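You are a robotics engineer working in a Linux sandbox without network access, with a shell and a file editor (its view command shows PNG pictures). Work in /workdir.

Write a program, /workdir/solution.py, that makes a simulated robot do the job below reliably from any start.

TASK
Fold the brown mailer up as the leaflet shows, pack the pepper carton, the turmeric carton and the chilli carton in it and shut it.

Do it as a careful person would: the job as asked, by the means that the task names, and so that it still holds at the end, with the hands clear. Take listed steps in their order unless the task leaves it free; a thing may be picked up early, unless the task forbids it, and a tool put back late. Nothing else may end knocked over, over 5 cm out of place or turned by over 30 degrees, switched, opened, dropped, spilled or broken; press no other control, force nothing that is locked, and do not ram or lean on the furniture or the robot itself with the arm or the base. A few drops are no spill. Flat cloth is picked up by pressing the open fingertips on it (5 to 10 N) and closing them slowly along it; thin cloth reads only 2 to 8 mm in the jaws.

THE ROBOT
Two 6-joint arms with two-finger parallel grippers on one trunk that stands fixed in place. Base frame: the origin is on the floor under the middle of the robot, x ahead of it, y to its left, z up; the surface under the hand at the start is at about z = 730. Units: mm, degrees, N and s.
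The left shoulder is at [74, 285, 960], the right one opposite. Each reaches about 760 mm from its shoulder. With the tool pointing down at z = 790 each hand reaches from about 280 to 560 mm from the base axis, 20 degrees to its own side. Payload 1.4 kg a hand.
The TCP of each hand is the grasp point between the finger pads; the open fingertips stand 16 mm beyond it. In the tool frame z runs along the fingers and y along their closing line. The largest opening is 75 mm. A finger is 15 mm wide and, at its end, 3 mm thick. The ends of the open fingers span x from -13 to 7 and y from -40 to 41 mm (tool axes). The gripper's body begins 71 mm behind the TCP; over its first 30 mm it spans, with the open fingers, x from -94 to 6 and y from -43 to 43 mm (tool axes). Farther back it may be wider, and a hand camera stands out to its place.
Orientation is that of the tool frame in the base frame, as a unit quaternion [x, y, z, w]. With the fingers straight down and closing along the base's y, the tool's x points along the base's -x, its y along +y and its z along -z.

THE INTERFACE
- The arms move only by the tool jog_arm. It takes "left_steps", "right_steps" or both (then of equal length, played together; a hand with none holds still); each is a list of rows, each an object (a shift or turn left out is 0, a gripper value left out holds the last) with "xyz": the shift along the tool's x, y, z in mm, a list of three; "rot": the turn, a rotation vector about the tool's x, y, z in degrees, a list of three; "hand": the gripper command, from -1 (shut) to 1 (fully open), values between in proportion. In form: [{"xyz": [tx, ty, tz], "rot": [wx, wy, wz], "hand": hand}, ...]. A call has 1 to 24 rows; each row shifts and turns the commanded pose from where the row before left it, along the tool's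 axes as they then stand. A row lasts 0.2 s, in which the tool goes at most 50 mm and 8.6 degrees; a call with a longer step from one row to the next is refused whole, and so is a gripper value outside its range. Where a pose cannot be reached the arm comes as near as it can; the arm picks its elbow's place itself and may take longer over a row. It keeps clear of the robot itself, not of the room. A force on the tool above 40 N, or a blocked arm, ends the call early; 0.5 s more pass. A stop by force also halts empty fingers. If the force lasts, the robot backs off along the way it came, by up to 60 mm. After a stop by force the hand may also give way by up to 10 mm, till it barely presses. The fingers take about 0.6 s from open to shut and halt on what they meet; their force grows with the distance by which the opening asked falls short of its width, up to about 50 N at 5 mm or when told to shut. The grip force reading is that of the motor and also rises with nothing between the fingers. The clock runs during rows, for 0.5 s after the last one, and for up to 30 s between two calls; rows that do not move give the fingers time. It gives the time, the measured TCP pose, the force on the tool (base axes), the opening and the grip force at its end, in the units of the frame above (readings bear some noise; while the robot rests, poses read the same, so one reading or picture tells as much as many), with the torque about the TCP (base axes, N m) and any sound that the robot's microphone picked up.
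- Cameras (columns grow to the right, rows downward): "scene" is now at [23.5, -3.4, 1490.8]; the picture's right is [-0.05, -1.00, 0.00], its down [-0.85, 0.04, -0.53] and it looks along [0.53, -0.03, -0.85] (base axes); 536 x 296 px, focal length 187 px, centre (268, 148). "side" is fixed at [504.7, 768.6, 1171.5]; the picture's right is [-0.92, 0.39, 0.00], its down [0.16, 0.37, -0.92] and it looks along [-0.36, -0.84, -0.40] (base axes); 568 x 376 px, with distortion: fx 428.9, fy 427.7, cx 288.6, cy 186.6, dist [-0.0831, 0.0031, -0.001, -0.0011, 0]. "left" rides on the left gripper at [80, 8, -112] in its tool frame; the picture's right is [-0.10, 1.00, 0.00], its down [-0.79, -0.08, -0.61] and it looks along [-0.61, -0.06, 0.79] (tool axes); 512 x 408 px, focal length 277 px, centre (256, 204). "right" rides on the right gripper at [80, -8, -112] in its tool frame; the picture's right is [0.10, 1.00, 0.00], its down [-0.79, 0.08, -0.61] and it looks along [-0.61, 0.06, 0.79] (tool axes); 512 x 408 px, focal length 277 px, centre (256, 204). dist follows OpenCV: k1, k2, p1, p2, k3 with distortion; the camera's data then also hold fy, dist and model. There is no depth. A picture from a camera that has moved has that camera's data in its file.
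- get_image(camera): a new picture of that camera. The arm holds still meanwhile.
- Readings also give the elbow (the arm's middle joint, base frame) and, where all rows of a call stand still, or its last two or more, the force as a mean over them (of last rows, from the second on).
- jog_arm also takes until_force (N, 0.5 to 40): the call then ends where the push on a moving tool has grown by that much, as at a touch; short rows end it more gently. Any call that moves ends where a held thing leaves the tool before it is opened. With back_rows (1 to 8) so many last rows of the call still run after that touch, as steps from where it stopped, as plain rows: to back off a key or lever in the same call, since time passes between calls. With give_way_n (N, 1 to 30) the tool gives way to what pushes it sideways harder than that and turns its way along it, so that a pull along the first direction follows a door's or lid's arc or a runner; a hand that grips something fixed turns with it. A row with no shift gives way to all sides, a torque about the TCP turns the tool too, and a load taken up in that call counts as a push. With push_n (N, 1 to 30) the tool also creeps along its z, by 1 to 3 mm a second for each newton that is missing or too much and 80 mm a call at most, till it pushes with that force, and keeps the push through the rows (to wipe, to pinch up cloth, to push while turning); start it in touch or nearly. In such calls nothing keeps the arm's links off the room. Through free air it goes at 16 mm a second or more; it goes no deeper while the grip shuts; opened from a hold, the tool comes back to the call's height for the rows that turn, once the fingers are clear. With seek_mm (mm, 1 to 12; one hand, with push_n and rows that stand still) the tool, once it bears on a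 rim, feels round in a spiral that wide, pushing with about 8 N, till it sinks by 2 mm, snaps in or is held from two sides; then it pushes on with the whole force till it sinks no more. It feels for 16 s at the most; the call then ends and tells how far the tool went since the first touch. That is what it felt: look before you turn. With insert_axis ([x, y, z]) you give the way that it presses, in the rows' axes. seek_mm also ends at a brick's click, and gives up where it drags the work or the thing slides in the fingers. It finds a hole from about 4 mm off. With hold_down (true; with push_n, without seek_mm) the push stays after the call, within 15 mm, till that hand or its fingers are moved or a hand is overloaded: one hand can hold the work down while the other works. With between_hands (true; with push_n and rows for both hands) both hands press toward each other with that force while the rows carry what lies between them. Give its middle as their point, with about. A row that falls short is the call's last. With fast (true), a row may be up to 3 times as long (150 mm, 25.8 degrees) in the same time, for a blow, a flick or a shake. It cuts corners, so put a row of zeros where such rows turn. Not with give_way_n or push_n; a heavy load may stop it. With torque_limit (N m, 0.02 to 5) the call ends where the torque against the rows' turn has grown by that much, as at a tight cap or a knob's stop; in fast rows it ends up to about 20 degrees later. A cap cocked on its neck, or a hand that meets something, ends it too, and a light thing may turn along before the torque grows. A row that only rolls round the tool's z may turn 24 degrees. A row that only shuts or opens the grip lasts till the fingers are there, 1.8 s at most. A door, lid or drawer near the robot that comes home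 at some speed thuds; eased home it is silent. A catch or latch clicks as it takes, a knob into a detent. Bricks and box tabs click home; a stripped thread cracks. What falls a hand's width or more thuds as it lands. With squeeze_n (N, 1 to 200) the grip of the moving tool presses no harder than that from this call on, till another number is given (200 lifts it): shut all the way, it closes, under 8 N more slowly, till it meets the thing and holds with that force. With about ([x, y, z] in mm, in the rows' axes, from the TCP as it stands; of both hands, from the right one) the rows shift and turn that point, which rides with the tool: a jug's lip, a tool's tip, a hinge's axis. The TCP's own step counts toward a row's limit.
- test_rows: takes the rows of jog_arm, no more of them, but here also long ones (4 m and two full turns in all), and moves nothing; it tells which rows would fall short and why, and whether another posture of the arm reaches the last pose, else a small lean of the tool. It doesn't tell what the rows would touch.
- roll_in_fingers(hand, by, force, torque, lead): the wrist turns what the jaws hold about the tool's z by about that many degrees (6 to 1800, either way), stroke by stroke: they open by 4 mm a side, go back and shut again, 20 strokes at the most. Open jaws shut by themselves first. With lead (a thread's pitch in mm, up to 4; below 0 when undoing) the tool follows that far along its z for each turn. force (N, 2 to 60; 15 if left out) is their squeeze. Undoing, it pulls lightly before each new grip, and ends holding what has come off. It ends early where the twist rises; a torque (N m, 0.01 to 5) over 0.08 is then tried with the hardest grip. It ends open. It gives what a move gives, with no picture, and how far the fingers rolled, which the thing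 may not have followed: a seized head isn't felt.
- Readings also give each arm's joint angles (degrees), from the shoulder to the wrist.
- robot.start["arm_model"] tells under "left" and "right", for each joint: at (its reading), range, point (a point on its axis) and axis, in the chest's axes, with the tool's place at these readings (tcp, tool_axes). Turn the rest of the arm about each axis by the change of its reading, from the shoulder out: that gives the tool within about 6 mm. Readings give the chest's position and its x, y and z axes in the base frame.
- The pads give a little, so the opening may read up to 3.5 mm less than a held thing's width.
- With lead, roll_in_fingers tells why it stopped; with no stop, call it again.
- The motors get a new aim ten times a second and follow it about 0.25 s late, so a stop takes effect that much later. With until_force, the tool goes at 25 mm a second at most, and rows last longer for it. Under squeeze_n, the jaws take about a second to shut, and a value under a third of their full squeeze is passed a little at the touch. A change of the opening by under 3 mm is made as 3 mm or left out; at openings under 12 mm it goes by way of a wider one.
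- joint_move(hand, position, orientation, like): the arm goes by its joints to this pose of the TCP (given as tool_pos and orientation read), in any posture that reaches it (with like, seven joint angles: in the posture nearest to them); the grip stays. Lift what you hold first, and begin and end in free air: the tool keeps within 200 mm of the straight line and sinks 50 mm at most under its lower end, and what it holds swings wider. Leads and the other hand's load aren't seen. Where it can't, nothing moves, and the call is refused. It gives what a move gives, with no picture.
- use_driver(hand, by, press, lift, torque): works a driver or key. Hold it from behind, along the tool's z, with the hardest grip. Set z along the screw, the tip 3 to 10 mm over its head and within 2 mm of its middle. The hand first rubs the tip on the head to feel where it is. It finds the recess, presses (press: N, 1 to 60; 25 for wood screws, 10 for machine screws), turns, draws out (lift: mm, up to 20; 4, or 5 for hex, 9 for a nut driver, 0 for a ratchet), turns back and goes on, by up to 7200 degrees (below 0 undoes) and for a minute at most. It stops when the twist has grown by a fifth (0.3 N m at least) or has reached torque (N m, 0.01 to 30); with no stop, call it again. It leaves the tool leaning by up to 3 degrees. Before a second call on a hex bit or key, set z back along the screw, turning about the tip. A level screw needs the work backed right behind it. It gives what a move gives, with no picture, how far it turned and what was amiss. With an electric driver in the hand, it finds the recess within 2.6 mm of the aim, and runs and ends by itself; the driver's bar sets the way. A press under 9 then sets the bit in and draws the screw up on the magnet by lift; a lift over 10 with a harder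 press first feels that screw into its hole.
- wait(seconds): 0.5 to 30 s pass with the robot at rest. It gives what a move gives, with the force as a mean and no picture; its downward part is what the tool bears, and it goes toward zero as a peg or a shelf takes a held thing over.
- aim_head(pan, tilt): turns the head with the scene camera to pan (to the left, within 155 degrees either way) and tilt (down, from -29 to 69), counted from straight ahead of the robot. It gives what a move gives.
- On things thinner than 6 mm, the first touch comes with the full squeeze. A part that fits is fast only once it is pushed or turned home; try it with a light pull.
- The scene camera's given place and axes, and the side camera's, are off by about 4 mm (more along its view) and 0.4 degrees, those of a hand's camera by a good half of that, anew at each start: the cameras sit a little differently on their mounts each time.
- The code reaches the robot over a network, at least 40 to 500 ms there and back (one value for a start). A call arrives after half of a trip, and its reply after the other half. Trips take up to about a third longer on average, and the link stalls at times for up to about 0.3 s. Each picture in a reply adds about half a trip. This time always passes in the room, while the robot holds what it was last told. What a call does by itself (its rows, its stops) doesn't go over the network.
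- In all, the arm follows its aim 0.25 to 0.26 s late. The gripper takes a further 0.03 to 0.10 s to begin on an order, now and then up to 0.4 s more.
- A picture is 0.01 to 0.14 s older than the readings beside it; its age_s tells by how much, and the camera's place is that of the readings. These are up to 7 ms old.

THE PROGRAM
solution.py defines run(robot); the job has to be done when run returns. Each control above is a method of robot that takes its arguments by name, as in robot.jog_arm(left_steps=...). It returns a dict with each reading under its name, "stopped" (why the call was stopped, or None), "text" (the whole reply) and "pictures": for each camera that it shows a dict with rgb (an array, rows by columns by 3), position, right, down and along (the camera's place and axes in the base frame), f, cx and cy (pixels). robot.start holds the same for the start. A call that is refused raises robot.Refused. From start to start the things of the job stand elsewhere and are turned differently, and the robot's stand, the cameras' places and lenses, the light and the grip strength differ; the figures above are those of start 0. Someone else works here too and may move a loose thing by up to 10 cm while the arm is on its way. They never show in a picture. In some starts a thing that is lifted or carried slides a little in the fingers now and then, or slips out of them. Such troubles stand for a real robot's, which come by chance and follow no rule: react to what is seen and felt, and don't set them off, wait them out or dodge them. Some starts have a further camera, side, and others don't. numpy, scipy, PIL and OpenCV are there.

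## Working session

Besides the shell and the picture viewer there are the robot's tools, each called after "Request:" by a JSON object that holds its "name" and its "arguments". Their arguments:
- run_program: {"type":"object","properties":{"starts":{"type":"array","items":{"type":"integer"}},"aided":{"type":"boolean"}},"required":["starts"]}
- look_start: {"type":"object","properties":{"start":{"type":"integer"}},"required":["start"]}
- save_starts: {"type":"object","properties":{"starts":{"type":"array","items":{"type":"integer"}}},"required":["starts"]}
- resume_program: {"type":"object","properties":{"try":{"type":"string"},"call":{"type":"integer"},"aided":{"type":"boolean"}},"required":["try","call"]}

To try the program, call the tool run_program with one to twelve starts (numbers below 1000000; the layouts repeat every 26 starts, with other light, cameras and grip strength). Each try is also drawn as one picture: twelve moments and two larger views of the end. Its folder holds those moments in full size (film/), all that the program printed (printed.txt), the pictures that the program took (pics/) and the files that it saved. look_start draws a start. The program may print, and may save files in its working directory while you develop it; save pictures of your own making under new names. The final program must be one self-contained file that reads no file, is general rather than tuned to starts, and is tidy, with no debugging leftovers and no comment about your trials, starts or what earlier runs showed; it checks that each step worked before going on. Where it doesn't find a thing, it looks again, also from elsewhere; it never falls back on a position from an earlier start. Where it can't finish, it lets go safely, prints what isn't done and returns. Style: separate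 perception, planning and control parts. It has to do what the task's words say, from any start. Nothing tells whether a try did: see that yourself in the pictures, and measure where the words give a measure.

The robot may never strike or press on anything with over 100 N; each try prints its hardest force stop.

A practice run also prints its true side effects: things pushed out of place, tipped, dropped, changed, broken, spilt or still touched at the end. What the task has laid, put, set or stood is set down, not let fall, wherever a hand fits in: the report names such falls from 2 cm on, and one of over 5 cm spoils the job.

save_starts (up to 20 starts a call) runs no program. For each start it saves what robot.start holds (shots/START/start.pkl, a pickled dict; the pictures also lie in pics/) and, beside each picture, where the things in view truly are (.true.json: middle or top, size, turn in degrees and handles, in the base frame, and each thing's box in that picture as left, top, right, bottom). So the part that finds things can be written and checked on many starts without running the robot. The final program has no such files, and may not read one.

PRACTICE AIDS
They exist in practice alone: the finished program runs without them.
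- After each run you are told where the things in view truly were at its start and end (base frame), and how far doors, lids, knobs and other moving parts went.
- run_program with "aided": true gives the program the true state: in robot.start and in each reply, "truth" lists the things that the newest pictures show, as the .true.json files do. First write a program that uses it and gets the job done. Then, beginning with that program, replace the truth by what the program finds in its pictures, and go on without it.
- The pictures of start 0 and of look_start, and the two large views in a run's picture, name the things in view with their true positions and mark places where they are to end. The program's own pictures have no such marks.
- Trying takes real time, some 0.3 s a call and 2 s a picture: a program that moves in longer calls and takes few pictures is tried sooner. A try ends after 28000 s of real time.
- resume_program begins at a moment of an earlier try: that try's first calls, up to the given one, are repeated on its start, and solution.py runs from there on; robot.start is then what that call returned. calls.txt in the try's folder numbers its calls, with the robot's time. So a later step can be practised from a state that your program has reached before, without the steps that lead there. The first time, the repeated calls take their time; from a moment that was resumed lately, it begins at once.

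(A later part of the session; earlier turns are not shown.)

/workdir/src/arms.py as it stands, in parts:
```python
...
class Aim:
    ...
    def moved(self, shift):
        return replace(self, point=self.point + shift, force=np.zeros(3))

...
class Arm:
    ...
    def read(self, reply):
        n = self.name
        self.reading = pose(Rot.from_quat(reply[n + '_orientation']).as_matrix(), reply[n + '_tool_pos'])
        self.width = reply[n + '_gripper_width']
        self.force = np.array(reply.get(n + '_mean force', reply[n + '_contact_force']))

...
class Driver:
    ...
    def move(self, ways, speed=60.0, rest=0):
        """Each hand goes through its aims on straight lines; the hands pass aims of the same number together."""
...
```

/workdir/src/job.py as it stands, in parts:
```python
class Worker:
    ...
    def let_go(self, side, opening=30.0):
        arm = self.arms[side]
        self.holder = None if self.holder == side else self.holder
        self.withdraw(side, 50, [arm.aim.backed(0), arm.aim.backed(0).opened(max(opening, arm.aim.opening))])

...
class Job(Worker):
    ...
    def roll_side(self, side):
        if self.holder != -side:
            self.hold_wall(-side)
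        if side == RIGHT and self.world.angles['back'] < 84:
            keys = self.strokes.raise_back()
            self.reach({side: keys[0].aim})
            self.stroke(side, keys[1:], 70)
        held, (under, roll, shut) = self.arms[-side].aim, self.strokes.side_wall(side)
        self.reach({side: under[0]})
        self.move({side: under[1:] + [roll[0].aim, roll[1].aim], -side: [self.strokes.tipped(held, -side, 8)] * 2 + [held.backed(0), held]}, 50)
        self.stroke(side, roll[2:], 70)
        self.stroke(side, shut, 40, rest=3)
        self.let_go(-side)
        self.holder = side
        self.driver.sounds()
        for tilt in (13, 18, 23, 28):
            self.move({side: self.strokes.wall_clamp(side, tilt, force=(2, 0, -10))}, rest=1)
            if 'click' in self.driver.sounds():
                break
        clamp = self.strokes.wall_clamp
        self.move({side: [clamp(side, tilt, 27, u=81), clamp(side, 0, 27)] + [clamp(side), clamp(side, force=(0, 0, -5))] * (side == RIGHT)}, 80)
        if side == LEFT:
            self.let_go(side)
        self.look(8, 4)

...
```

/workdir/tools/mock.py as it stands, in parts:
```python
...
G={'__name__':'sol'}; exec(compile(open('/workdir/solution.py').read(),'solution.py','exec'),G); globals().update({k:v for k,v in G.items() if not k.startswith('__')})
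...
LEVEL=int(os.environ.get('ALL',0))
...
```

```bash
        clamp = self.strokes.wall_clamp
        self.move({side: [clamp(side, tilt, 27, u=81), clamp(side, 0, 27)] + [clamp(side), clamp(side, force=(0, 0, -5))] * (side == RIGHT)}, 80)
        if side == LEFT:
            self.let_go(side)
        self.look(8, 4)

    def see_carton(self, side, name):
        """Looks for a carton with one hand from where it is, then from above its last place, then from the head."""
        if self.eyes.find_cartons([self.eyes.picture(side)], [name]).get(name, 99) < 3:
            return
        if name in self.world.cartons:
            place = self.world.cartons[name][:2, 3]
            for lean in (-15, -40, 15):
                if self.go_to_view(((0, 0, 10), (0, lean), -90, 290), [side], self.stager.facing(side, place)):
                    if self.eyes.find_cartons([self.eyes.picture(side)], [name]).get(name, 99) < 6:
                        return
        self.world.cartons.pop(name, None)
        self.eyes.find_cartons([self.survey()] + [self.eyes.picture(side) for side in self.arms], [name])
        if name not in self.world.cartons:
            raise Trouble(f'the {name} carton is not found')

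    def pull_carton(self, side, name, goal):
        """Draws a carton over the board with a fingertip on its top."""
        first, last = self.stager.carton_pull(side, name, goal)
        self.reach({side: first.opened(60).moved(50 * Z)})
        expected = self.world.cartons[name][:3, 3].copy()
        self.see_carton(side, name)
        if np.linalg.norm(self.world.cartons[name][:3, 3] - expected) > 30:
            return
        first, last = self.stager.carton_pull(side, name, goal)
        self.reach({side: first.moved(25 * Z)})
        self.move({side: [first.moved(3 * Z), replace(first, force=-6 * Z)]}, 40)
        self.move({side: replace(last, force=-6 * Z + 2 * unit(last.point - first.point))}, 90, rest=1)
        self.move({side: [last.moved(15 * Z), last.opened(60).moved(50 * Z)]}, 120)
        self.world.cartons[name][:2, 3] = goal
        self.see_carton(side, name)

    def take_carton(self, name):
        """Grips a carton across its width, after drawing it to where that can be done. Gives the hand and its lean."""
        if name not in self.world.cartons:
            self.see_carton(RIGHT, name)
        for _ in range(6):
            side = self.stager.nearer_hand(name)
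            self.reach({-side: self.stager.at_rest(-side)})
            if not (grip := self.stager.carton_grip(side, name)):
                self.pull_carton(side, name, self.stager.free_spot(side, name))
                continue
            self.reach({side: grip[1].moved(45 * Z)})
            self.see_carton(side, name)
            if (grip := self.stager.carton_grip(side, name)) and np.linalg.norm(grip[1].point + 45 * Z - self.arms[side].aim.point) < 25:
                lean, aim = grip
                self.reach({side: aim.moved(25 * Z)})
                self.move({side: [aim, aim.opened(30)]}, rest=2)
                if abs(self.arms[side].width - 38.5) > 3:
                    raise Trouble(f'the {name} carton is not between the fingers')
                return side, lean
        raise Trouble(f'the {name} carton cannot be taken')

    def pack(self, name):
        side, lean = self.take_carton(name)
        taken, (over, down, home) = self.arms[side].aim, self.stager.carton_place(side, lean)
        del self.world.cartons[name]
        self.move({side: taken.moved(30 * Z)}, 100)
        self.reach({side: over})
        self.move({side: [down.moved(15 * Z), down, home]}, 60, rest=1)
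        self.move({side: home.opened(45)}, rest=2)
        self.withdraw(side, 70)
        self.world.cartons[name] = self.stager.held_carton(home, lean)
        if name not in self.eyes.find_cartons(self.look(3, 2)):
            del self.world.cartons[name]

    def is_shut(self):
        return self.world.angles['back'] + self.world.angles['lid'] > 172

    def take_lid(self, side):
        strokes, angles = self.strokes, self.world.angles
        slope = angles['back'] + angles['lid']
        grip = replace(strokes.lid_grip(side, slope, 60), R=strokes.lid_grip(side, max(slope, 72)).R)
        self.reach({side: grip.backed(90), -side: self.stager.at_rest(-side)})
        self.holder = side
        self.move({side: [grip, strokes.lid_grip(side, max(slope, 76), 12), strokes.lid_grip(side, max(slope, 78))]}, 70, rest=2)
        self.tilt_lid(self.LID_SLOPE)

    def tilt_lid(self, slope):
        self.world.mailer = self.stager.work_place()
        self.stroke(self.holder, [Key(self.strokes.lid_grip(self.holder, slope), {'lid': slope - self.world.angles['back']})], 50)

    def release_lid(self, side, slope):
        self.move({side: self.strokes.lid_release(side, slope)}, 70)
        wing = 'wing' + SUFFIX[side]
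        self.world.angles[wing] = min(self.world.angles[wing], 98)

    def fold_wing(self, side):
        self.look()
        slope = self.world.angles['back'] + self.world.angles['lid']
        keys = self.strokes.wing(side, slope)
        self.reach({side: keys[0].aim.backed(30)})
        self.stroke(side, keys[:4], 70)
        self.stroke(side, keys[4:], 50, rest=2)
        return slope

    def shut_lid(self):
        strokes = self.strokes
        self.take_lid(LEFT)
        slope = self.fold_wing(RIGHT)
        self.release_lid(LEFT, slope)
        self.holder = RIGHT
        self.release_lid(LEFT, self.fold_wing(LEFT))
        self.tilt_lid(self.TUCK_SLOPE)
        self.look()
        slope = self.world.angles['back'] + self.world.angles['lid']
        self.reach({LEFT: strokes.tuck(LEFT, slope, -35, 44).aim})
        self.stroke(LEFT, [strokes.tuck(LEFT, slope, tuck, 44, push=push) for tuck, push in ((0, 0), (35, 2), (65, 3), (95, 4.5), (112, 5))])
        self.stroke(LEFT, [strokes.tuck(LEFT, slope, 113, 36)], rest=2)
        self.release_lid(RIGHT, slope)
        self.holder = None
        self.stroke(LEFT, [strokes.tuck(LEFT, slope, 113, 36, lean, inward=2) for slope, lean in ((132, 12), (144, 22), (157, 30))], 40)
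        self.stroke(LEFT, [strokes.lid_top(LEFT, *key) for key in ((159, 36, 10, 2), (165, 50, 0, 2), (180, 50, -5, 6))], 40, rest=2)
        self.withdraw(LEFT, 60)
        self.look(8, 4)
P
cat > src/main.py <<'P'


def run(robot):
    job = Job(robot)
    try:
        job.work()
    except (Failure, Trouble, robot.Refused) as failure:
        print(f'Not done: {failure}, and the steps after it.')
        job.give_up()
P
python3 - <<'P'
s=open('/workdir/src/arms.py').read()
s=s.replace('''class Trouble(Exception):
    """A step that cannot be carried on as planned."""
''','''class Trouble(Exception):
    """A step that cannot be carried on as planned."""


class NoWay(Trouble):
    """A place to which a hand finds no way; nothing has moved."""


class Failure(Exception):
    """A step that did not work for all its tries."""
''').replace("raise Trouble(f'the {self.arms[s].name} hand does not reach","raise NoWay(f'the {self.arms[s].name} hand does not reach")
open('/workdir/src/arms.py','w').write(s)
s=open('/workdir/src/route.py').read()
s=s.replace("raise Trouble(","raise NoWay(")
open('/workdir/src/route.py','w').write(s)
s=open('/workdir/src/track.py').read()
s=s.replace('''    def wobble(self, picture):''','''    def knows_arms(self, closely=False):
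        """Whether both arms have been seen in a first few postures, or in many."""
        return min(self.fits.values()) >= (8 if closely else 2)

    def wobble(self, picture):''').replace("        self.pictures = []\n","        self.pictures, self.fits = [], dict.fromkeys(arms, 0)\n")
s=s.replace('''            arm.set_errors(before[self.ARM[side]])
        self.cov =''','''            arm.set_errors(before[self.ARM[side]])
            self.fits[side] += any(picture.arm is arm for picture in pictures)
        self.cov =''')
open('/workdir/src/track.py','w').write(s)
s=open('/workdir/src/stage.py').read()
s=s.replace('''            out = point - self.arms[side].kin.base
            aim = Hand(level(*point[:2], np.degrees(np.arctan2(out[1], out[0])) - 90, top), side, lean, camera, LOWEST)(0, 0, 0)
''','''            aim = Hand(self.facing(side, point), side, lean, camera, LOWEST)(0, 0, CARTON[2])
''').replace('''    def carton_pull(self''','''    def facing(self, side, point):
        """A frame on the board whose v points away from an arm's foot."""
        out = point[:2] - self.arms[side].kin.base[:2]
        return level(*point[:2], np.degrees(np.arctan2(out[1], out[0])) - 90, BOARD_Z)

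    def carton_pull(self''').replace('''        top, things = BOARD_Z + CARTON[2], self.world.obstacles(but=name)
        first, last = np.array([[*self.world.cartons[name][:2, 3], top], [*goal, top]])
''','''        first, things = self.world.cartons[name][:2, 3], self.world.obstacles(but=name)
''').replace("ends = first, last + unit(last - first) * (6 + 0.12 * np.linalg.norm(last - first))","ends = first, goal + unit(goal - first) * (6 + 0.12 * np.linalg.norm(goal - first))")
s=s.replace('''    def drag(self, goal):''','''    def held_carton(self, aim, lean):
        """Where a carton lies that is let go at an aim."""
        T = aim.pose() @ inv(self.carton_hold(RIGHT, np.eye(4), lean, 0).pose())
        return level(*T[:2, 3], heading(T), CartonFinder.MIDDLE)

    def carton_place(self, side, lean):
        """Aims that lower a carton into the mailer beside those in it, and slide it up to them. Near a wall it is tilted."""
        packed = [apply(inv(self.world.mailer), T[:3, 3])[0] for name, T in self.world.cartons.items() if self.world.in_box(name)]
        home = min(max(packed) + 42, 48) if packed else -41
        down = min(home + 10, 54) if packed else home

        def hold(u, lift):
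            tilt = np.clip((abs(u) - 32) * 0.6, 0, 13)
            frame = self.world.mailer @ pose(rot(Y, -np.sign(u) * tilt), [u, 6, 8.5 + lift + tilt / 3])
            return self.carton_hold(side, frame, lean, 30)

        return hold(down, 72), hold(down, 2), hold(home, 0)

    def drag(self, goal):''')
s+='''
    def at_rest(self, side):
        """A hand beside the mailer, out of the other's way."""
        return Hand(level(*self.world.mailer[:2, 3], -90, BOARD_Z), side, lean=(20, -10), camera=-60, opening=75)(190, -30, 130)
'''
open('/workdir/src/stage.py','w').write(s)
P
cat > src/x_dev.py <<'P'


import pickle, zlib, time, traceback
np.set_printoptions(suppress=True, precision=1, linewidth=160)
TRUE_NAMES = {'front wall': 'front', 'back wall': 'back', 'lid': 'lid', 'tuck flap': 'tuck'}
for _s in ('left', 'right'):
    for _a, _b in (('front ear', 'fear'), ('back ear', 'bear'), ('lid wing', 'wing'), ('outer wall', 'outer'), ('wall top', 'top'), ('inner wall', 'inner')):
        TRUE_NAMES[f'{_s} {_a}'] = _b + _s[0].upper()


class Stop(Exception):
    pass


class Spy:
    """Wraps the robot: logs calls and keeps the newest truth."""
    def __init__(self, robot):
        self.robot, self.start, self.Refused = robot, robot.start, robot.Refused
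        self.things, self.log, self.last, self.before, self.fresh = {}, [], robot.start, 0, set()
        self.see(robot.start)

    def see(self, r):
        for t in r.get('truth') or []:
            self.things[t['name']] = t

    def __getattr__(self, name):
        def call(**k):
            r = getattr(self.robot, name)(**k)
            self.see(r)
            if 'time' in r: self.last = r
            keep = {a: b for a, b in r.items() if a not in ('text', 'pictures')}
            if name == 'get_image':
                self.fresh |= {t['name'] for t in r.get('truth') or []}
                shot = r['pictures'][k['camera']]
                if shot: keep['shot'] = {a: b for a, b in shot.items() if a != 'rgb'}
            self.log.append(dict(call=name, args=k, reply=keep))
            return r
        return call

    def calls(self):
        return self.before + len(self.log)

    def angles(self):
        return {TRUE_NAMES[n[13:]]: t['now'] for n, t in self.things.items() if 'now' in t and n[13:] in TRUE_NAMES}

    def pose(self, name, z):
        t = self.things[name]
        return level(t['centre'][0], t['centre'][1], t['yaw'], z)


def state_of(job):
    tr = job.eyes.tracker
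    return dict(arms={s: (a.command, a.aim.__dict__, a.sent_opening, a.errors, a.reading, a.width) for s, a in job.arms.items()},
                world=pickle.loads(pickle.dumps(job.world.__dict__)), cov=tr.cov.copy(), fits=dict(tr.fits),
                own={k: v for k, v in job.__dict__.items() if isinstance(v, (int, float, str, bool, set, type(None))) and not k.startswith('x_')})


def restore(job, state):
    job.world.__dict__.update(state['world'])
    job.__dict__.update(state['own'])
    job.eyes.tracker.cov, job.eyes.tracker.fits = state['cov'], state['fits']
    for s, (command, aim, opening, errors, reading, width) in state['arms'].items():
        a = job.arms[s]
        a.set_errors(errors)
        a.command, a.aim, a.sent_opening, a.reading, a.width = command, Aim(**aim), opening, reading, width


class DevJob(Job):
    def __init__(self, robot):
        self.spy = Spy(robot)
        self.x_mock = type(robot).__name__ == 'Mock'
        super().__init__(self.spy)
        self.shown, self.looks, self.trace, self.x_depth = {}, [], open('trace.txt', 'w'), 0
        if self.x_mock:
            return robot.attach(self)
        eyes, tracker = self.eyes, self.eyes.tracker
        picture, update, find, play = eyes.picture, tracker.update, eyes.find_cartons, self.driver.play

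        def picture2(side=None):
            p = picture(side)
            p.call, p.readings = len(self.spy.log) - 1, {s: (a.reading, a.width) for s, a in self.arms.items()}
            return p

        def update2(pictures):
            state, unsure = state_of(self), [n for n, d in tracker.doubts().items() if d > 3]
            t0 = time.process_time()
            ok = update(pictures)
            fresh = {TRUE_NAMES.get(n[13:]) for n in self.spy.fresh}
            self.looks.append(dict(state=state, pictures=[(p.call, p.arm and p.arm.side, p.readings) for p in pictures], things=dict(self.spy.things), fresh=fresh, ok=ok))
            s = f'look{len(self.looks) - 1} {"".join(p.arm.name[0] if p.arm else "s" for p in pictures)} {tracker.share:.2f}{"" if ok else " REJECTED"} {time.process_time() - t0:.1f}s'
            if ok and 'brown mailer' in self.spy.things:
                D, A, doubts = inv(self.spy.pose('brown mailer', 741)) @ self.world.mailer, self.spy.angles(), tracker.doubts()
                s += f' dM{np.r_[D[:2, 3], heading(D)]}'
                s += ''.join(f' {n}{"" if n in fresh else "?"}={A[n]:.0f}:{self.world.angles[n] - A[n]:+.0f}' + (f'~{doubts[n]:.0f}' if doubts[n] > 3 else '')
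                             for n in A if n in unsure or (n in fresh and abs(self.world.angles[n] - A[n]) > 4))
                self.spy.fresh = set()
            self.say(s, False)
            return ok

        def find2(pictures, *a):
            found = find(pictures, *a)
            s = 'cartons'
            for n, d in found.items():
                s += f' {n} ~{d:.0f}'
                if n + ' carton' in self.spy.things:
                    T = self.spy.pose(n + ' carton', 748)
                    D, B = inv(T) @ self.world.cartons[n], inv(self.spy.pose('brown mailer', 741)) @ T
                    s += f' at{T[:2, 3]} d{np.r_[(self.world.cartons[n] - T)[:2, 3], wrap(2 * heading(D)) / 2]}'
                    if np.abs(B[:2, 3]).max() < 80: s += f' BOX{np.r_[B[:2, 3], wrap(2 * heading(B)) / 2, self.spy.things[n + " carton"]["centre"][2]]}'
            self.say(s, False)
            return found

        def play2(*a):
            try:
                play(*a)
            finally:
                st = [f for f in traceback.extract_stack() if f.name not in ('play2', 'move', 'ensure', '<lambda>', 'stroke')]
                self.say('/'.join(f.name for f in st[-2:]))

        eyes.picture, tracker.update, eyes.find_cartons, self.driver.play = picture2, update2, find2, play2

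    def say(self, tag, moved=True):
        s = f"#{self.spy.calls()} {self.spy.last['time']:.0f}s {tag}"
        if moved and 'brown mailer' in self.spy.things:
            ang = {n: a for n, a in self.spy.angles().items() if abs(a - self.shown.get(n, 0)) > 1.6}
            self.shown.update(ang)
            t, M = self.spy.things['brown mailer'], self.world.mailer
            s += f" M{t['centre'][0]:.0f},{t['centre'][1]:.0f},{t['yaw']:.0f}" + (f" tilt{t['tilt']}" if t['tilt'] else '') + ''.join(f' {n}={a:.0f}' for n, a in ang.items())
            for side, arm in self.arms.items():
                if M is not None and (arm.name + '_steps') in self.spy.log[-1]['args'] and 'reach' not in tag:
                    f = np.array([side, 1, 1])
                    s += f" |{arm.name[0]} {(apply(inv(M), arm.where()) * f).round(0)} e{(M[:3, :3].T @ (arm.where() - arm.aim.point) * f).round(0) if 0 else ''} F{(M[:3, :3].T @ arm.force * f).round(0)} w{arm.width:.0f}".replace('. ', ' ').replace('.]', ']').replace(' e ', ' ')
            if self.spy.last.get('heard'): s += f" HEARD {self.spy.last['heard']}"
        print(s, file=self.trace, flush=True)

    def ensure(self, what, done, action, tries=3):
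        def action2():
            n = self.spy.calls()
            if self.x_mock:
                print('==', what)
            else:
                self.say(f'== {what}', False)
                if self.x_depth == 1:
                    print(f"#{n} {self.spy.last['time']:.0f}s {what}")
                    pickle.dump(dict(state_of(self), things=self.spy.things, calls=n, model=self.spy.start['arm_model'], key=self.spy.last['left_tool_pos']), open(f'cp_{n:03d}.pkl', 'wb'))
            if STOP and STOP in what:
                raise Stop()
            try:
                action()
            except Trouble as t:
                self.say(f'TROUBLE {t}', False)
                raise
        self.x_depth += 1
        try:
            super().ensure(what, done, action2, tries)
        finally:
            self.x_depth -= 1

    def save(self):
        pickle.dump({'log': self.spy.log, 'start': {k: v for k, v in self.spy.start.items() if k != 'pictures'}, 'looks': self.looks, 'before': self.spy.before}, open('log.pkl', 'wb'))


def run(robot):
    states = pickle.loads(zlib.decompress(bytes.fromhex(RESUME))) if RESUME else []
    state = min(states, key=lambda s: np.abs(np.subtract(s['key'], robot.start['left_tool_pos'])).sum()) if states else None
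    if state:
        robot.start.setdefault('arm_model', state['model'])
        robot.start['truth'] = list(state['things'].values())
    job = DevJob(robot)
    if state:
        restore(job, state)
        job.spy.before = state['calls']
    try:
        (EXPERIMENT or Job.work)(job)
        print('ALL DONE', job.spy.last['time'])
    except Stop:
        print('stopped', job.spy.last['time'])
    except Exception:
        print(traceback.format_exc()[-700:])
    if not job.x_mock:
        job.save()
P
cat > tools/mk.sh <<'P'
#!/bin/bash
# mk.sh: final program.  mk.sh dev [STOP] [run:call ...]: with the practice wrapper
cd /workdir
parts="src/kin.py src/blank.py src/solid.py src/arms.py src/world.py src/pic.py src/track.py src/cartons.py src/route.py src/stage.py src/strokes.py src/job.py"
if [ "$1" = dev ]; then
python3 - "${@:2}" > /tmp/x_head.py <<'Q'
import sys,glob,pickle,zlib
stop=sys.argv[1] if len(sys.argv)>1 and sys.argv[1]!='-' else ''
S=[]
for a in sys.argv[2:]:
    r,c=a.split(':'); S.append(pickle.load(open(glob.glob(f'/workdir/runs/{r}/cp_{int(c):03d}.pkl')[0],'rb')))
print(f'\nEXPERIMENT=None\nSTOP={stop!r}\nRESUME={zlib.compress(pickle.dumps(S)).hex() if S else ""!r}')
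Q
cat $parts /tmp/x_head.py src/x_dev.py $EXP > solution.py
else cat $parts src/main.py > solution.py; fi
python3 -c "import ast;ast.parse(open('/workdir/solution.py').read())"; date
P
mv src/x_ops.py src/x_steps.py src/x_run.py src/x_survey.py old/; rm tools/x.sh
sed -i "s/for _f in (.*/for _f in ('kin','blank','solid','arms','world','pic','track','cartons','route','stage','strokes','job'):/" tools/lib.py
cat > tools/mock.py <<'P'
# kinematic mock: plays solution.py (dev build) with perfect perception, reports clearances after each move
import sys,os,copy,pickle,json,glob,time,traceback
sys.path.insert(0,'/workdir/tools')
import numpy as np, geo
from dev import tile
G={'__name__':'sol'}; exec(compile(open('/workdir/solution.py').read(),'solution.py','exec'),G); globals().update({k:v for k,v in G.items() if not k.startswith('__')})
NAMES=[f'f{i}' for i in range(6) for s in 'ab']+['body','motor','cam','rod','j5','l4','j4','fore']
BOARDS={1:(449,53),2:(520,-18),4:(520,-18),11:(484,-14),15:(414,18),19:(449,-18)}
LEVEL=int(os.environ.get('ALL',0))
class Mock:
    class Refused(Exception): pass
    def __init__(s,n=1):
        s.start=pickle.load(open(f'/workdir/shots/{n}/start.pkl','rb')); s.num=n
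        T={}
        for f in glob.glob(f'/workdir/shots/{n}/pics/*.true.json'):
            for t in json.load(open(f))['things']: T[t['name']]=t
        s.things=T
        s.T={h:pose(Rot.from_quat(s.start[h+'_orientation']).as_matrix(),s.start[h+'_tool_pos']) for h in ('left','right')}
        s.w={h:75 for h in s.T}; s.t=0; s.n=0; s.worst={}; s.ims=[]; s.tags=[]
    def attach(s,job):
        s.job=job; w=job.world; tr=job.eyes.tracker; P=lambda t,z: level(*t['centre'][:2],t['yaw'],z)
        def blank(scene):
            b=s.things.get('sample parcel work board'); w.board=P(b,740) if b else level(*BOARDS[s.num],-45,740)
            if w.mailer is None:
                w.mailer=P(s.things['brown mailer'],741)
                for c in ('pepper','turmeric','chilli'): w.cartons[c]=P(s.things[c+' carton'],748.5)
            return True
        def update(pictures):
            s.t+=1
            for p in pictures:
                if p.arm: tr.fits[p.arm.side]+=1
            return True
        def picture(side=None):
            s.t+=.5; return type('P',(),{'arm':job.arms.get(side)})
        job.eyes.find_blank=job.eyes.find_mailer=blank; tr.update=update; job.eyes.picture=picture
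        job.eyes.find_cartons=lambda p,names=('pepper','turmeric','chilli'): {n:1 for n in names if n in w.cartons}
        play,stroke=job.driver.play,job.stroke
        def play2(*a):
            play(*a)
            st=[f.name for f in traceback.extract_stack() if f.name not in ('play2','move','ensure','<lambda>','stroke','stroke2','action2')]
            s.tag='/'.join(st[-2:]); s.pending and s.mark(s.tag)
        def stroke2(side,keys,speed=60.,rest=0):
            s.pending=False
            for k,key in enumerate(keys):
                stroke(side,[key],speed); s.t-=.9*(k>0); s.mark(f'{s.tag}.{k}')
            s.pending=True
        s.pending=True; job.driver.play=play2; job.stroke=stroke2; job.say=lambda t,m=True: print('   ',t)
        job.driver.sounds=lambda:'click'
    def low(s,k,v,info):
        if k not in s.worst or v<s.worst[k][0]: s.worst[k]=(v,info)
    def check(s):
        S={}
        for a in s.job.arms.values():
            q=a.kin.ik(s.T[a.name]); S[a.name]=so=a.solids(q,s.w[a.name]); p,r=so.beads()
            room=np.minimum(q-a.kin.limits[:,0],a.kin.limits[:,1]-q); room[2]-=20
            s.low(a.name[0]+'m',room.min(),f'j{room.argmin()+1}')
            s.low(a.name[0]+'plat',(PLATFORM.distances(p)-r).min(),'')
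            s.low(a.name[0]+'floor',(s.job.world.headroom(p)-r)[so.owner>=10].min(),'')
        p,r=S['left'].beads(); d=S['right'].distances(p)-r; s.low('arms',d.min(),NAMES[d.min(1).argmin()]); s.S=S
    def mark(s,tag):
        s.check(); w=s.job.world; fr=panel_frames(w.angles); out=''
        for h,so in s.S.items():
            hits=[]
            for n,p in [] if w.mailer is None else [(n,apply(w.mailer@fr[n],p)) for n,p in PANEL_POINTS.items()]+[(n,apply(T,CARTON_TOP)) for n,T in w.cartons.items()]:
                P=p[p[:,2]>745]
                if len(P):
                    d=so.distances(P).min(1)
                    if d.min()<5: hits.append(f'{n}:{NAMES[d.argmin()]}:{d.min():.0f}')
            if hits: out+=f' {h[0]}[{" ".join(hits)}]'
        lim={'m':4,'plat':9,'floor':6,'arms':18}
        bad=' '.join(f'{k}={v[0]:.0f}{v[1]}' for k,v in s.worst.items() if v[0]<lim[k if k=='arms' else k[1:]])
        if bad or (out and LEVEL) or LEVEL>1: print(f'{s.t:4.0f}s {tag:14s}',out if LEVEL else '','  !!'+bad if bad else '')
        s.worst={}
        if any(a in tag for a in sys.argv[1:]):
            hands={a.name:(a.pose_at(a.kin.ik(s.T[a.name])),s.w[a.name]) for a in s.job.arms.values()}
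            for eye in json.loads(os.environ.get('EYES','[[60,-520,330],[520,160,300]]')):
                s.ims.append(geo.scene(w.mailer,w.angles,hands,eye,tag,620,size=(480,400)))
    def reply(s):
        s.n+=1
        r=dict(time=s.t,stopped=None,text='')
        for h in s.T:
            r[h+'_tool_pos']=s.T[h][:3,3].tolist(); r[h+'_orientation']=Rot.from_matrix(s.T[h][:3,:3]).as_quat().tolist()
            r[h+'_contact_force']=[0,0,4.]; r[h+'_gripper_width']=38.2 if abs(s.w[h]-30)<.1 and any(f.name in ('take_carton','pack') for f in traceback.extract_stack()) else s.w[h]
        return r
    def jog_arm(s,left_steps=None,right_steps=None,**k):
        S={h:v for h,v in (('left',left_steps),('right',right_steps)) if v}
        for i in range(len(next(iter(S.values())))):
            for h,v in S.items():
                assert np.linalg.norm(v[i]['xyz'])<=50 and np.linalg.norm(v[i]['rot'])<=8.6
                s.T[h]=s.T[h]@pose(from_rotvec(v[i].get('rot',[0,0,0])),v[i].get('xyz',[0,0,0]))
                if 'hand' in v[i]: s.w[h]=(v[i]['hand']+1)*37.5
            s.t+=.2; s.check()
        s.t+=.9
        return s.reply()
    def wait(s,seconds): s.t+=seconds; return s.reply()
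    def aim_head(s,**k): return s.reply()
os.chdir('/tmp')
for n in os.environ.get('START','1').split(','):
    m=Mock(int(n)); t0=time.time(); print('######## start',n)
    G['run'](m); print('cpu',round(time.time()-t0))
    if m.ims: tile(m.ims,4,'m')
P
tools/mk.sh dev && ALL=1 python3 tools/mock.py 2>&1 | cut -c1-200
```

```text
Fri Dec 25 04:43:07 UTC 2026
######## start 1
== looking for the blank
== folding the front wall up
== clearing the board
== laying the blank straight
  84s work/fold_front.2  r[front:f0:1] 
  85s work/fold_front.3  r[front:f0:1] 
  85s work/fold_front.4  r[front:f0:0] 
  87s work/fold_front.0  r[front:f0:-0] 
  87s work/fold_front.1  r[front:f0:1] 
  87s work/fold_front.2  r[front:f0:1] 
  88s work/fold_front.3  r[front:f0:1] 
  88s work/fold_front.4  r[front:f0:1] 
  88s work/fold_front.5  r[front:f0:1] 
  89s work/fold_front.0  r[front:f0:1] 
  89s work/fold_front.1  r[front:f0:1] 
  90s work/fold_front.2  r[front:f0:-1] 
== folding the back wall up
 102s work/fold_back  l[front:f2:-2] 
 104s work/fold_back  l[front:f1:-2] 
 113s fold_back/press  l[fearL:f5:3]   !!lfloor=0
 115s work/fold_back.0  r[wingR:f3:-5] l[fearL:f5:3]   !!lfloor=0
 115s work/fold_back.1  r[lid:f2:-2 wingR:f4:-5] l[fearL:f5:3]   !!lfloor=0
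 116s work/fold_back.2  r[lid:f2:-1 wingR:f2:-4] l[fearL:f5:3]   !!lfloor=0
 117s work/fold_back.3  r[lid:f2:0 tuck:f4:4 wingR:f3:-1] l[fearL:f5:3]   !!lfloor=0
 117s work/fold_back.4  r[lid:f2:-3 wingR:f4:-4] l[fearL:f5:3]   !!lfloor=0
 118s work/fold_back.5  r[lid:f1:-2 wingR:f2:-1] l[fearL:f5:3]   !!lfloor=0
 118s work/fold_back.6  r[lid:f1:0 wingR:f2:-0] l[fearL:f5:3]   !!lfloor=0
 118s work/fold_back.7  r[lid:f1:0 wingR:f2:0] l[fearL:f5:3 wingL:body:-2]   !!lfloor=0
 119s work/fold_back.8  r[lid:f3:-6 wingR:f3:-3] l[fearL:f5:3]   !!lfloor=0
 119s work/fold_back.9  r[lid:f2:-3 wingR:f4:-6] l[fearL:f5:3]   !!lfloor=0
 120s work/fold_back.10  r[lid:f4:2 wingR:f5:-0] l[fearL:f5:3]   !!lfloor=0
 123s work/fold_back  r[lid:f4:2 wingR:f5:-0]   !!lfloor=3
 124s work/fold_back.0  r[lid:f2:-3 wingR:f4:-4]   !!lfloor=3
 125s work/fold_back.1  r[lid:f1:-2 wingR:f2:-1]   !!lfloor=3
 125s work/fold_back.2  r[lid:f1:0 wingR:f2:-0]   !!lfloor=3
 125s work/fold_back.3  r[lid:f1:-0 wingR:f2:3]   !!lfloor=3
 127s work/fold_back.0  r[back:f0:3 lid:f0:2]   !!lfloor=3
 128s work/fold_back.1  r[back:f0:-1 lid:f0:-1]   !!lfloor=3
 128s work/fold_back.2  r[back:f0:-1 lid:f0:-1]   !!lfloor=3
 138s work/fold_back.0  r[back:f0:-1 lid:f0:-1]   !!lfloor=3
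 138s work/fold_back.1  r[back:f0:-1 lid:f0:-0 wingR:f2:5]   !!lfloor=3
 139s work/fold_back.2  r[back:f0:-1 lid:f0:-0 wingR:f2:3]   !!lfloor=3
 139s work/fold_back.3    !!lfloor=3
 140s work/fold_back.4    !!lfloor=3
== folding the ears in
 152s fold_ears/hold_wall  r[front:f2:-2] 
 154s fold_ears/hold_wall  r[front:f2:-4 fearR:f3:-3] 
 155s go_to_view/reach  r[front:f2:-5 fearR:f3:-3] 
 157s go_to_view/reach  r[front:f2:-5 fearR:f3:-3] 
 163s fold_ears/reach  r[front:f2:-5 fearR:f3:-3] 
 165s work/fold_ears.0  r[front:f2:-5 fearR:f3:-3] 
 165s work/fold_ears.1  r[front:f2:-5 fearR:f3:-3] l[bearL:f1:-2] 
 166s work/fold_ears.2  r[front:f2:-5 fearR:f3:-3] l[bearL:f0:-0] 
 167s work/fold_ears.3  r[front:f2:-5 fearR:f3:-3] l[bearL:f0:1] 
 168s work/fold_ears.4  r[front:f2:-5 fearR:f3:-3] l[bearL:f0:1] 
 168s work/fold_ears.5  r[front:f2:-5 fearR:f3:-3] l[bearL:f0:3] 
 169s work/fold_ears.0  r[front:f2:-5 fearR:f3:-3] l[bearL:f0:1] 
 170s work/fold_ears.1  r[front:f2:-5 fearR:f3:-3] 
 175s fold_ears/reach  r[front:f2:-5 fearR:f3:-3] 
 176s work/fold_ears.0  r[front:f2:-5 fearR:f3:-3] 
 177s work/fold_ears.1  r[front:f2:-5 fearR:f3:-3] l[fearL:f0:-0] 
 177s work/fold_ears.2  r[front:f2:-5 fearR:f3:-3] l[fearL:f0:-0] 
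 178s work/fold_ears.3  r[front:f2:-5 fearR:f3:-3] l[fearL:f0:-2] 
 178s work/fold_ears.4  r[front:f2:-5 fearR:f3:-3] l[fearL:f0:-1] 
 179s work/fold_ears.5  r[front:f2:-5 fearR:f3:-3] l[front:f2:-3 fearL:f0:-1] 
 180s work/fold_ears.0  r[front:f2:-5 fearR:f3:-3] l[fearL:f0:-1] 
 181s work/fold_ears.1  r[front:f2:-5 fearR:f3:-3] 
 183s go_to_view/reach  r[front:f2:-5 fearR:f3:-3] 
 186s go_to_view/reach  r[front:f2:-5 fearR:f3:-3] 
== folding the ears in
 193s fold_ears/hold_wall  l[front:f1:-0] 
 195s fold_ears/hold_wall  l[front:f2:-5 fearL:f3:-2] 
 197s go_to_view/reach  l[front:f2:-5 fearL:f3:-2] 
 200s go_to_view/reach  l[front:f2:-5 fearL:f3:-2] 
 205s fold_ears/reach  l[front:f2:-5 fearL:f3:-2] 
 207s work/fold_ears.0  l[front:f2:-5 fearL:f3:-2] 
 207s work/fold_ears.1  r[bearR:f1:-2] l[front:f2:-5 fearL:f3:-2] 
 208s work/fold_ears.2  r[bearR:f0:-0] l[front:f2:-5 fearL:f3:-2] 
 209s work/fold_ears.3  r[bearR:f0:1] l[front:f2:-5 fearL:f3:-2] 
 210s work/fold_ears.4  r[bearR:f0:0] l[front:f2:-5 fearL:f3:-2] 
 210s work/fold_ears.5  r[bearR:f0:3] l[front:f2:-5 fearL:f3:-2] 
 211s work/fold_ears.0  r[bearR:f0:0] l[front:f2:-5 fearL:f3:-2] 
 212s work/fold_ears.1  l[front:f2:-5 fearL:f3:-2] 
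 217s fold_ears/reach  l[front:f2:-5 fearL:f3:-2] 
 218s work/fold_ears.0  l[front:f2:-5 fearL:f3:-2] 
 219s work/fold_ears.1  r[fearR:f0:-0] l[front:f2:-5 fearL:f3:-2] 
 219s work/fold_ears.2  r[fearR:f0:-0] l[front:f2:-5 fearL:f3:-2] 
 220s work/fold_ears.3  r[fearR:f0:-2] l[front:f2:-5 fearL:f3:-2] 
 220s work/fold_ears.4  r[fearR:f0:-1] l[front:f2:-5 fearL:f3:-2] 
 221s work/fold_ears.5  r[front:f2:-3 fearR:f0:-1] l[front:f2:-5 fearL:f3:-2] 
 222s work/fold_ears.0  r[fearR:f0:-1] l[front:f2:-5 fearL:f3:-2] 
 223s work/fold_ears.1  l[front:f2:-5 fearL:f3:-2] 
 225s go_to_view/reach  l[front:f2:-5 fearL:f3:-2] 
 228s go_to_view/reach  l[front:f2:-5 fearL:f3:-2] 
== rolling the side walls in
 233s roll_side/reach  l[front:f2:-5 fearL:f3:-2] 
 236s work/roll_side.0  l[front:f2:-5 fearL:f3:-2] 
 236s work/roll_side.1  r[back:f0:5 lid:f4:-1 wingR:body:-1] l[front:f2:-5 fearL:f3:-2] 
 236s work/roll_side.2  r[back:f0:-2 lid:f0:-1 wingR:f2:3] l[front:f2:-5 fearL:f3:-2] 
 237s work/roll_side.3  l[front:f2:-5 fearL:f3:-2] 
 238s work/roll_side.4  l[front:f2:-5 fearL:f3:-2] 
 240s roll_side/reach  l[front:f2:-5 fearL:f3:-2] 
 244s work/roll_side  l[front:f2:-5 fearL:f3:-2] 
 245s work/roll_side.0  r[innerR:f0:1] l[front:f2:-5 fearL:f3:-2] 
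 246s work/roll_side.1  r[innerR:f0:4] l[front:f2:-5 fearL:f3:-2] 
 247s work/roll_side.2  r[innerR:f0:2] l[front:f2:-5 fearL:f3:-2] 
 247s work/roll_side.3  r[innerR:f0:-1] l[front:f2:-5 fearL:f3:-2] 
 250s work/roll_side.0  r[outerR:f0:5 innerR:f1:1] l[front:f2:-5 fearL:f3:-2] 
 250s work/roll_side.1  r[outerR:f1:3 topR:f1:3 innerR:f1:1] l[front:f2:-5 fearL:f3:-2] 
 250s work/roll_side.2  r[fearR:f0:-0 outerR:f1:-3 topR:f1:-3 innerR:f2:-2] l[front:f2:-5 fearL:f3:-2] 
 252s let_go/withdraw  r[fearR:f0:-0 outerR:f1:-3 topR:f1:-3 innerR:f2:-2] 
 254s work/roll_side  r[front:f3:4 fearR:f1:-3 outerR:f2:-4 topR:f2:-4 innerR:f1:-2] 
 256s work/roll_side  r[fearR:f1:-3 outerR:f0:-1 topR:f2:-5 innerR:f2:-4] 
 259s go_to_view/reach  r[fearR:f1:-3 outerR:f0:-1 topR:f2:-5 innerR:f2:-4] 
 261s go_to_view/reach  r[fearR:f1:-3 outerR:f0:-1 topR:f2:-5 innerR:f2:-4] 
== rolling the side walls in
 266s roll_side/reach  r[fearR:f1:-3 outerR:f0:-1 topR:f2:-5 innerR:f2:-4] 
 269s work/roll_side  r[fearR:f1:-3 outerR:f0:-1 topR:f2:-5 innerR:f2:-4] 
 271s work/roll_side.0  r[fearR:f1:-3 outerR:f0:-1 topR:f2:-5 innerR:f2:-4] l[innerL:f0:0] 
 272s work/roll_side.1  r[fearR:f1:-3 outerR:f0:-1 topR:f2:-5 innerR:f2:-4] l[innerL:f0:-0] 
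 272s work/roll_side.2  r[fearR:f1:-3 outerR:f0:-1 topR:f2:-5 innerR:f2:-4] l[innerL:f0:2] 
 273s work/roll_side.3  r[fearR:f1:-3 outerR:f0:-1 topR:f2:-5 innerR:f2:-4] l[innerL:f0:3] 
 275s work/roll_side.0  r[fearR:f1:-3 outerR:f0:-1 topR:f2:-5 innerR:f2:-4] l[innerL:f1:0] 
 275s work/roll_side.1  r[fearR:f1:-3 outerR:f0:-1 topR:f2:-5 innerR:f2:-4] l[outerL:f2:3 topL:f2:3 innerL:f1:1] 
 276s work/roll_side.2  r[fearR:f1:-3 outerR:f0:-1 topR:f2:-5 innerR:f2:-4] l[fearL:f0:-0 outerL:f1:-2 topL:f1:-2 innerL:f1:-2] 
 278s let_go/withdraw  l[fearL:f0:-0 outerL:f1:-2 topL:f1:-2 innerL:f1:-2] 
 279s work/roll_side  l[front:f3:3 fearL:f1:-3 outerL:f2:-4 topL:f2:-4 innerL:f2:-3]   !!arms=7body
 281s work/roll_side    !!arms=2body
== packing the pepper carton
 295s take_carton/pull_carton  l[pepper:f0:1] 
 306s pack/take_carton  l[pepper:f0:1] 
 315s work/pack       l[outerL:f4:5 topL:f4:3 innerL:f4:3] 
== packing the turmeric carton
 331s pack/take_carton  r[turmeric:f0:1] 
 340s work/pack       r[pepper:f1:2] 
 341s work/pack       r[pepper:f0:1] 
== packing the chilli carton
 358s pack/take_carton  r[chilli:f0:1] 
 366s work/pack       r[front:f4:4 topR:f4:4 innerR:f4:4 turmeric:f1:2] 
 368s work/pack       r[front:f5:4 fearR:f4:1 outerR:f4:3 topR:f4:-1 innerR:f4:1 turmeric:f0:1] 
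== shutting the lid
 382s shut_lid/take_lid  l[lid:f2:-0 wingL:f3:-0] 
 383s take_lid/tilt_lid.0  l[lid:f2:-0 wingL:f3:-0] 
 385s go_to_view/reach  l[lid:f2:-0 wingL:f3:-0] 
 388s go_to_view/reach  l[lid:f2:-0 wingL:f3:-0] 
 392s fold_wing/reach  l[lid:f2:-0 wingL:f3:-0] 
 393s shut_lid/fold_wing.0  l[lid:f2:-0 wingL:f3:-0] 
 394s shut_lid/fold_wing.1  r[wingR:f1:-2] l[lid:f2:-0 wingL:f3:-0] 
 394s shut_lid/fold_wing.2  r[wingR:f0:3] l[lid:f2:-0 wingL:f3:-0] 
 395s shut_lid/fold_wing.3  r[wingR:f0:3] l[lid:f2:-0 wingL:f3:-0] 
 396s shut_lid/fold_wing.0  r[wingR:f0:-1] l[lid:f2:-0 wingL:f3:-0] 
 397s shut_lid/fold_wing.1  r[wingR:f0:1] l[lid:f2:-0 wingL:f3:-0] 
 397s shut_lid/fold_wing.2  r[wingR:f0:3] l[lid:f2:-0 wingL:f3:-0] 
 398s shut_lid/fold_wing.3  r[lid:f0:-0 wingR:f0:-2] l[lid:f2:-0 wingL:f3:-0] 
 400s shut_lid/release_lid  r[lid:f0:-0 wingR:f0:-2] 
 405s go_to_view/reach  r[lid:f0:-0 wingR:f0:-2] 
 407s go_to_view/reach  r[lid:f0:-0 wingR:f0:-2] 
 412s fold_wing/reach  r[lid:f0:-0 wingR:f0:-2] 
 413s shut_lid/fold_wing.0  r[lid:f0:-0 wingR:f0:-2] 
 414s shut_lid/fold_wing.1  r[lid:f0:-0 wingR:f0:-2] l[wingL:f1:-2] 
 414s shut_lid/fold_wing.2  r[lid:f0:-0 wingR:f0:-2] l[wingL:f0:2] 
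 414s shut_lid/fold_wing.3  r[lid:f0:-0 wingR:f0:-2] l[wingL:f0:2] 
 416s shut_lid/fold_wing.0  r[lid:f0:-0 wingR:f0:-2] l[wingL:f0:-1] 
 417s shut_lid/fold_wing.1  r[lid:f0:-0 wingR:f0:-2] l[wingL:f0:1] 
 417s shut_lid/fold_wing.2  r[lid:f0:-0 wingR:f0:-2] l[wingL:f0:3] 
 417s shut_lid/fold_wing.3  r[lid:f0:-0 wingR:f0:-2] l[lid:f2:-0 wingL:f0:-2] 
 420s shut_lid/release_lid  r[lid:f0:-0 wingR:f0:-2] 
 422s shut_lid/tilt_lid.0  r[lid:f2:-0 wingR:f0:-2] 
 425s go_to_view/reach  r[lid:f2:-0 wingR:f0:-2] 
 428s go_to_view/reach  r[lid:f2:-0 wingR:f0:-2] 
 432s shut_lid/reach  r[lid:f2:-0 wingR:f0:-2] 
 433s work/shut_lid.0  r[lid:f2:-0 wingR:f0:-2] l[tuck:f0:4] 
 434s work/shut_lid.1  r[lid:f2:-0 wingR:f0:-2] l[tuck:f0:4] 
 434s work/shut_lid.2  r[lid:f2:-0 wingR:f0:-2] l[tuck:f0:5] 
 434s work/shut_lid.3  r[lid:f2:-0 wingR:f0:-2] l[tuck:f0:1] 
 435s work/shut_lid.4  r[lid:f2:-0 wingR:f0:-2] l[tuck:f1:1] 
 436s work/shut_lid.0  r[lid:f2:-0 wingR:f0:-2] l[tuck:f0:4] 
 439s shut_lid/release_lid  l[tuck:f0:4] 
 440s work/shut_lid.0  l[lid:f0:4 tuck:f0:2] 
 441s work/shut_lid.1  l[lid:f0:3 tuck:f0:2] 
 441s work/shut_lid.2  l[lid:f0:0 tuck:f0:2] 
 443s work/shut_lid.0  l[lid:f0:3 tuck:f0:5] 
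 444s work/shut_lid.1  l[lid:f0:3] 
 444s work/shut_lid.2  l[lid:f0:2] 
ALL DONE 449.19999999998896
cpu 25
```

```bash
cd /workdir && python3 - <<'P'
s=open('/workdir/src/job.py').read()
s=s.replace('''        self.let_go(-side)
        self.holder = side
''','''        self.let_go(-side)
        self.move({-side: self.arms[-side].aim.moved(side * 55 * Y + 10 * Z)}, 150)
        self.holder = side
''')
open('/workdir/src/job.py','w').write(s)
s=open('/workdir/tools/mock.py').read()
s=s.replace("'floor':6,","'floor':-1,").replace("        job.driver.sounds=","        G['print']=lambda *a,**k: None if str(a[0]).startswith('==') and not LEVEL else print(*a,**k)\n        job.driver.sounds=")
s=s.replace("        if bad or (out and LEVEL) or LEVEL>1: print","        rep=bad==getattr(s,'bad',''); s.bad=bad\n        if (bad and not rep) or (out and LEVEL) or LEVEL>1: print")
open('/workdir/tools/mock.py','w').write(s)
P
tools/mk.sh dev; (START=5,7,13 python3 tools/mock.py > /tmp/m1.txt 2>&1 &  START=10,17,21 python3 tools/mock.py > /tmp/m2.txt 2>&1; wait); cut -c1-150 /tmp/m1.txt | head -50;  cut -c1-150 /tmp/m2.txt | head -50
```

```text
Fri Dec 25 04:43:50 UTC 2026
######## start 5
   3s survey/reach      !!lm=4j4
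    TROUBLE no free way (12 mm short)
While laying the blank straight: no free way (12 mm short).
    TROUBLE no free way (12 mm short)
While laying the blank straight: no free way (12 mm short).
    TROUBLE no free way (12 mm short)
While laying the blank straight: no free way (12 mm short).
    TROUBLE no free way (12 mm short)
While laying the blank straight: no free way (12 mm short).
    TROUBLE no free way (12 mm short)
While laying the blank straight: no free way (12 mm short).
    TROUBLE no free way (12 mm short)
While laying the blank straight: no free way (12 mm short).
    TROUBLE no free way (12 mm short)
While laying the blank straight: no free way (12 mm short).
1616, in ensure
    action()
    ~~~~~~^^
  File "solution.py", line 2024, in action2
    action()
    ~~~~~~^^
  File "solution.py", line 1674, in fold_front
    self.lay_blank(self.stager.work_place())
    ~~~~~~~~~~~~~~^^^^^^^^^^^^^^^^^^^^^^^^^^
  File "solution.py", line 1655, in lay_blank
    self.ensure('laying the blank straight', placed, lambda: self.drag(goal), 8)
    ~~~~~~~~~~~^^^^^^^^^^^^^^^^^^^^^^^^^^^^^^^^^^^^^^^^^^^^^^^^^^^^^^^^^^^^^^^^^
  File "solution.py", line 2030, in ensure
    super().ensure(what, done, action2, tries)
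    ~~~~~~~~~~~~~~^^^^^^^^^^^^^^^^^^^^^^^^^^^^
  File "solution.py", line 1621, in ensure
    raise Failure(what)
sol.Failure: laying the blank straight

cpu 14
######## start 7
  23s pull_carton/reach    !!lplat=9
  98s press/reach       !!rplat=4
 230s work/fold_ears.3    !!rm=1j3
 234s work/fold_ears.1    !!rm=2j3
ALL DONE 463.99999999998806
cpu 24
######## start 13
  24s pull_carton/reach    !!lm=4j4 arms=12f5
  26s pull_carton/reach    !!arms=10f5
  28s clear_way/pull_carton    !!arms=13f5
  31s clear_way/pull_carton    !!arms=15f4
  33s clear_way/pull_carton    !!lplat=2
  97s press/reach       !!rplat=4
######## start 10
  93s press/reach       !!rplat=4
 130s fold_back/press    !!lfloor=-1
 225s work/fold_ears.3    !!rm=1j3
 229s work/fold_ears.1    !!rm=2j3
    TROUBLE no free way (23 mm short)
While packing the pepper carton: no free way (23 mm short).
    TROUBLE no free way (23 mm short)
While packing the pepper carton: no free way (23 mm short).
    TROUBLE no free way (23 mm short)
While packing the pepper carton: no free way (23 mm short).
    TROUBLE no free way (23 mm short)
While packing the pepper carton: no free way (23 mm short).
    TROUBLE no free way (23 mm short)
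While packing the pepper carton: no free way (23 mm short).
Traceback (most recent call last):
  File "solution.py", line 2049, in run
    (EXPERIMENT or Job.work)(job)
    ~~~~~~~~~~~~~~~~~~~~~~~~^^^^^
  File "solution.py", line 1638, in work
    self.ensure(f'packing the {name} carton', lambda: self.world.in_box(name), lambda: self.pack(name), 5)
    ~~~~~~~~~~~^^^^^^^^^^^^^^^^^^^^^^^^^^^^^^^^^^^^^^^^^^^^^^^^^^^^^^^^^^^^^^^^^^^^^^^^^^^^^^^^^^^^^^^^^^^
  File "solution.py", line 2030, in ensure
    super().ensure(what, done, action2, tries)
    ~~~~~~~~~~~~~~^^^^^^^^^^^^^^^^^^^^^^^^^^^^
  File "solution.py", line 1621, in ensure
    raise Failure(what)
sol.Failure: packing the pepper carton

cpu 32
######## start 17
    TROUBLE no free way (11 mm short)
While folding the front wall up: no free way (11 mm short).
    TROUBLE no free way (11 mm short)
While folding the front wall up: no free way (11 mm short).
    TROUBLE no free way (11 mm short)
While folding the front wall up: no free way (11 mm short).
Traceback (most recent call last):
  File "solution.py", line 2049, in run
    (EXPERIMENT or Job.work)(job)
    ~~~~~~~~~~~~~~~~~~~~~~~~^^^^^
  File "solution.py", line 1631, in work
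    self.ensure('folding the front wall up', lambda: angles['front'] > 72, self.fold_front)
    ~~~~~~~~~~~^^^^^^^^^^^^^^^^^^^^^^^^^^^^^^^^^^^^^^^^^^^^^^^^^^^^^^^^^^^^^^^^^^^^^^^^^^^^
  File "solution.py", line 2030, in ensure
    super().ensure(what, done, action2, tries)
    ~~~~~~~~~~~~~~^^^^^^^^^^^^^^^^^^^^^^^^^^^^
  File "solution.py", line 1621, in ensure
    raise Failure(what)
sol.Failure: folding the front wall up
```

```bash
cd /workdir && sed -i 's/print(traceback.format_exc()\[-700:\])/print("CRASH", " < ".join(f"{f.name}:{f.lineno}" for f in traceback.extract_tb(sys.exc_info()[2])[::-1][:6]), repr(sys.exc_info()[1]))/; s/^import pickle, zlib, time, traceback/import pickle, zlib, time, traceback, sys/' src/x_dev.py && tools/mk.sh dev ears
```

```text
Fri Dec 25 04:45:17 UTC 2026
```

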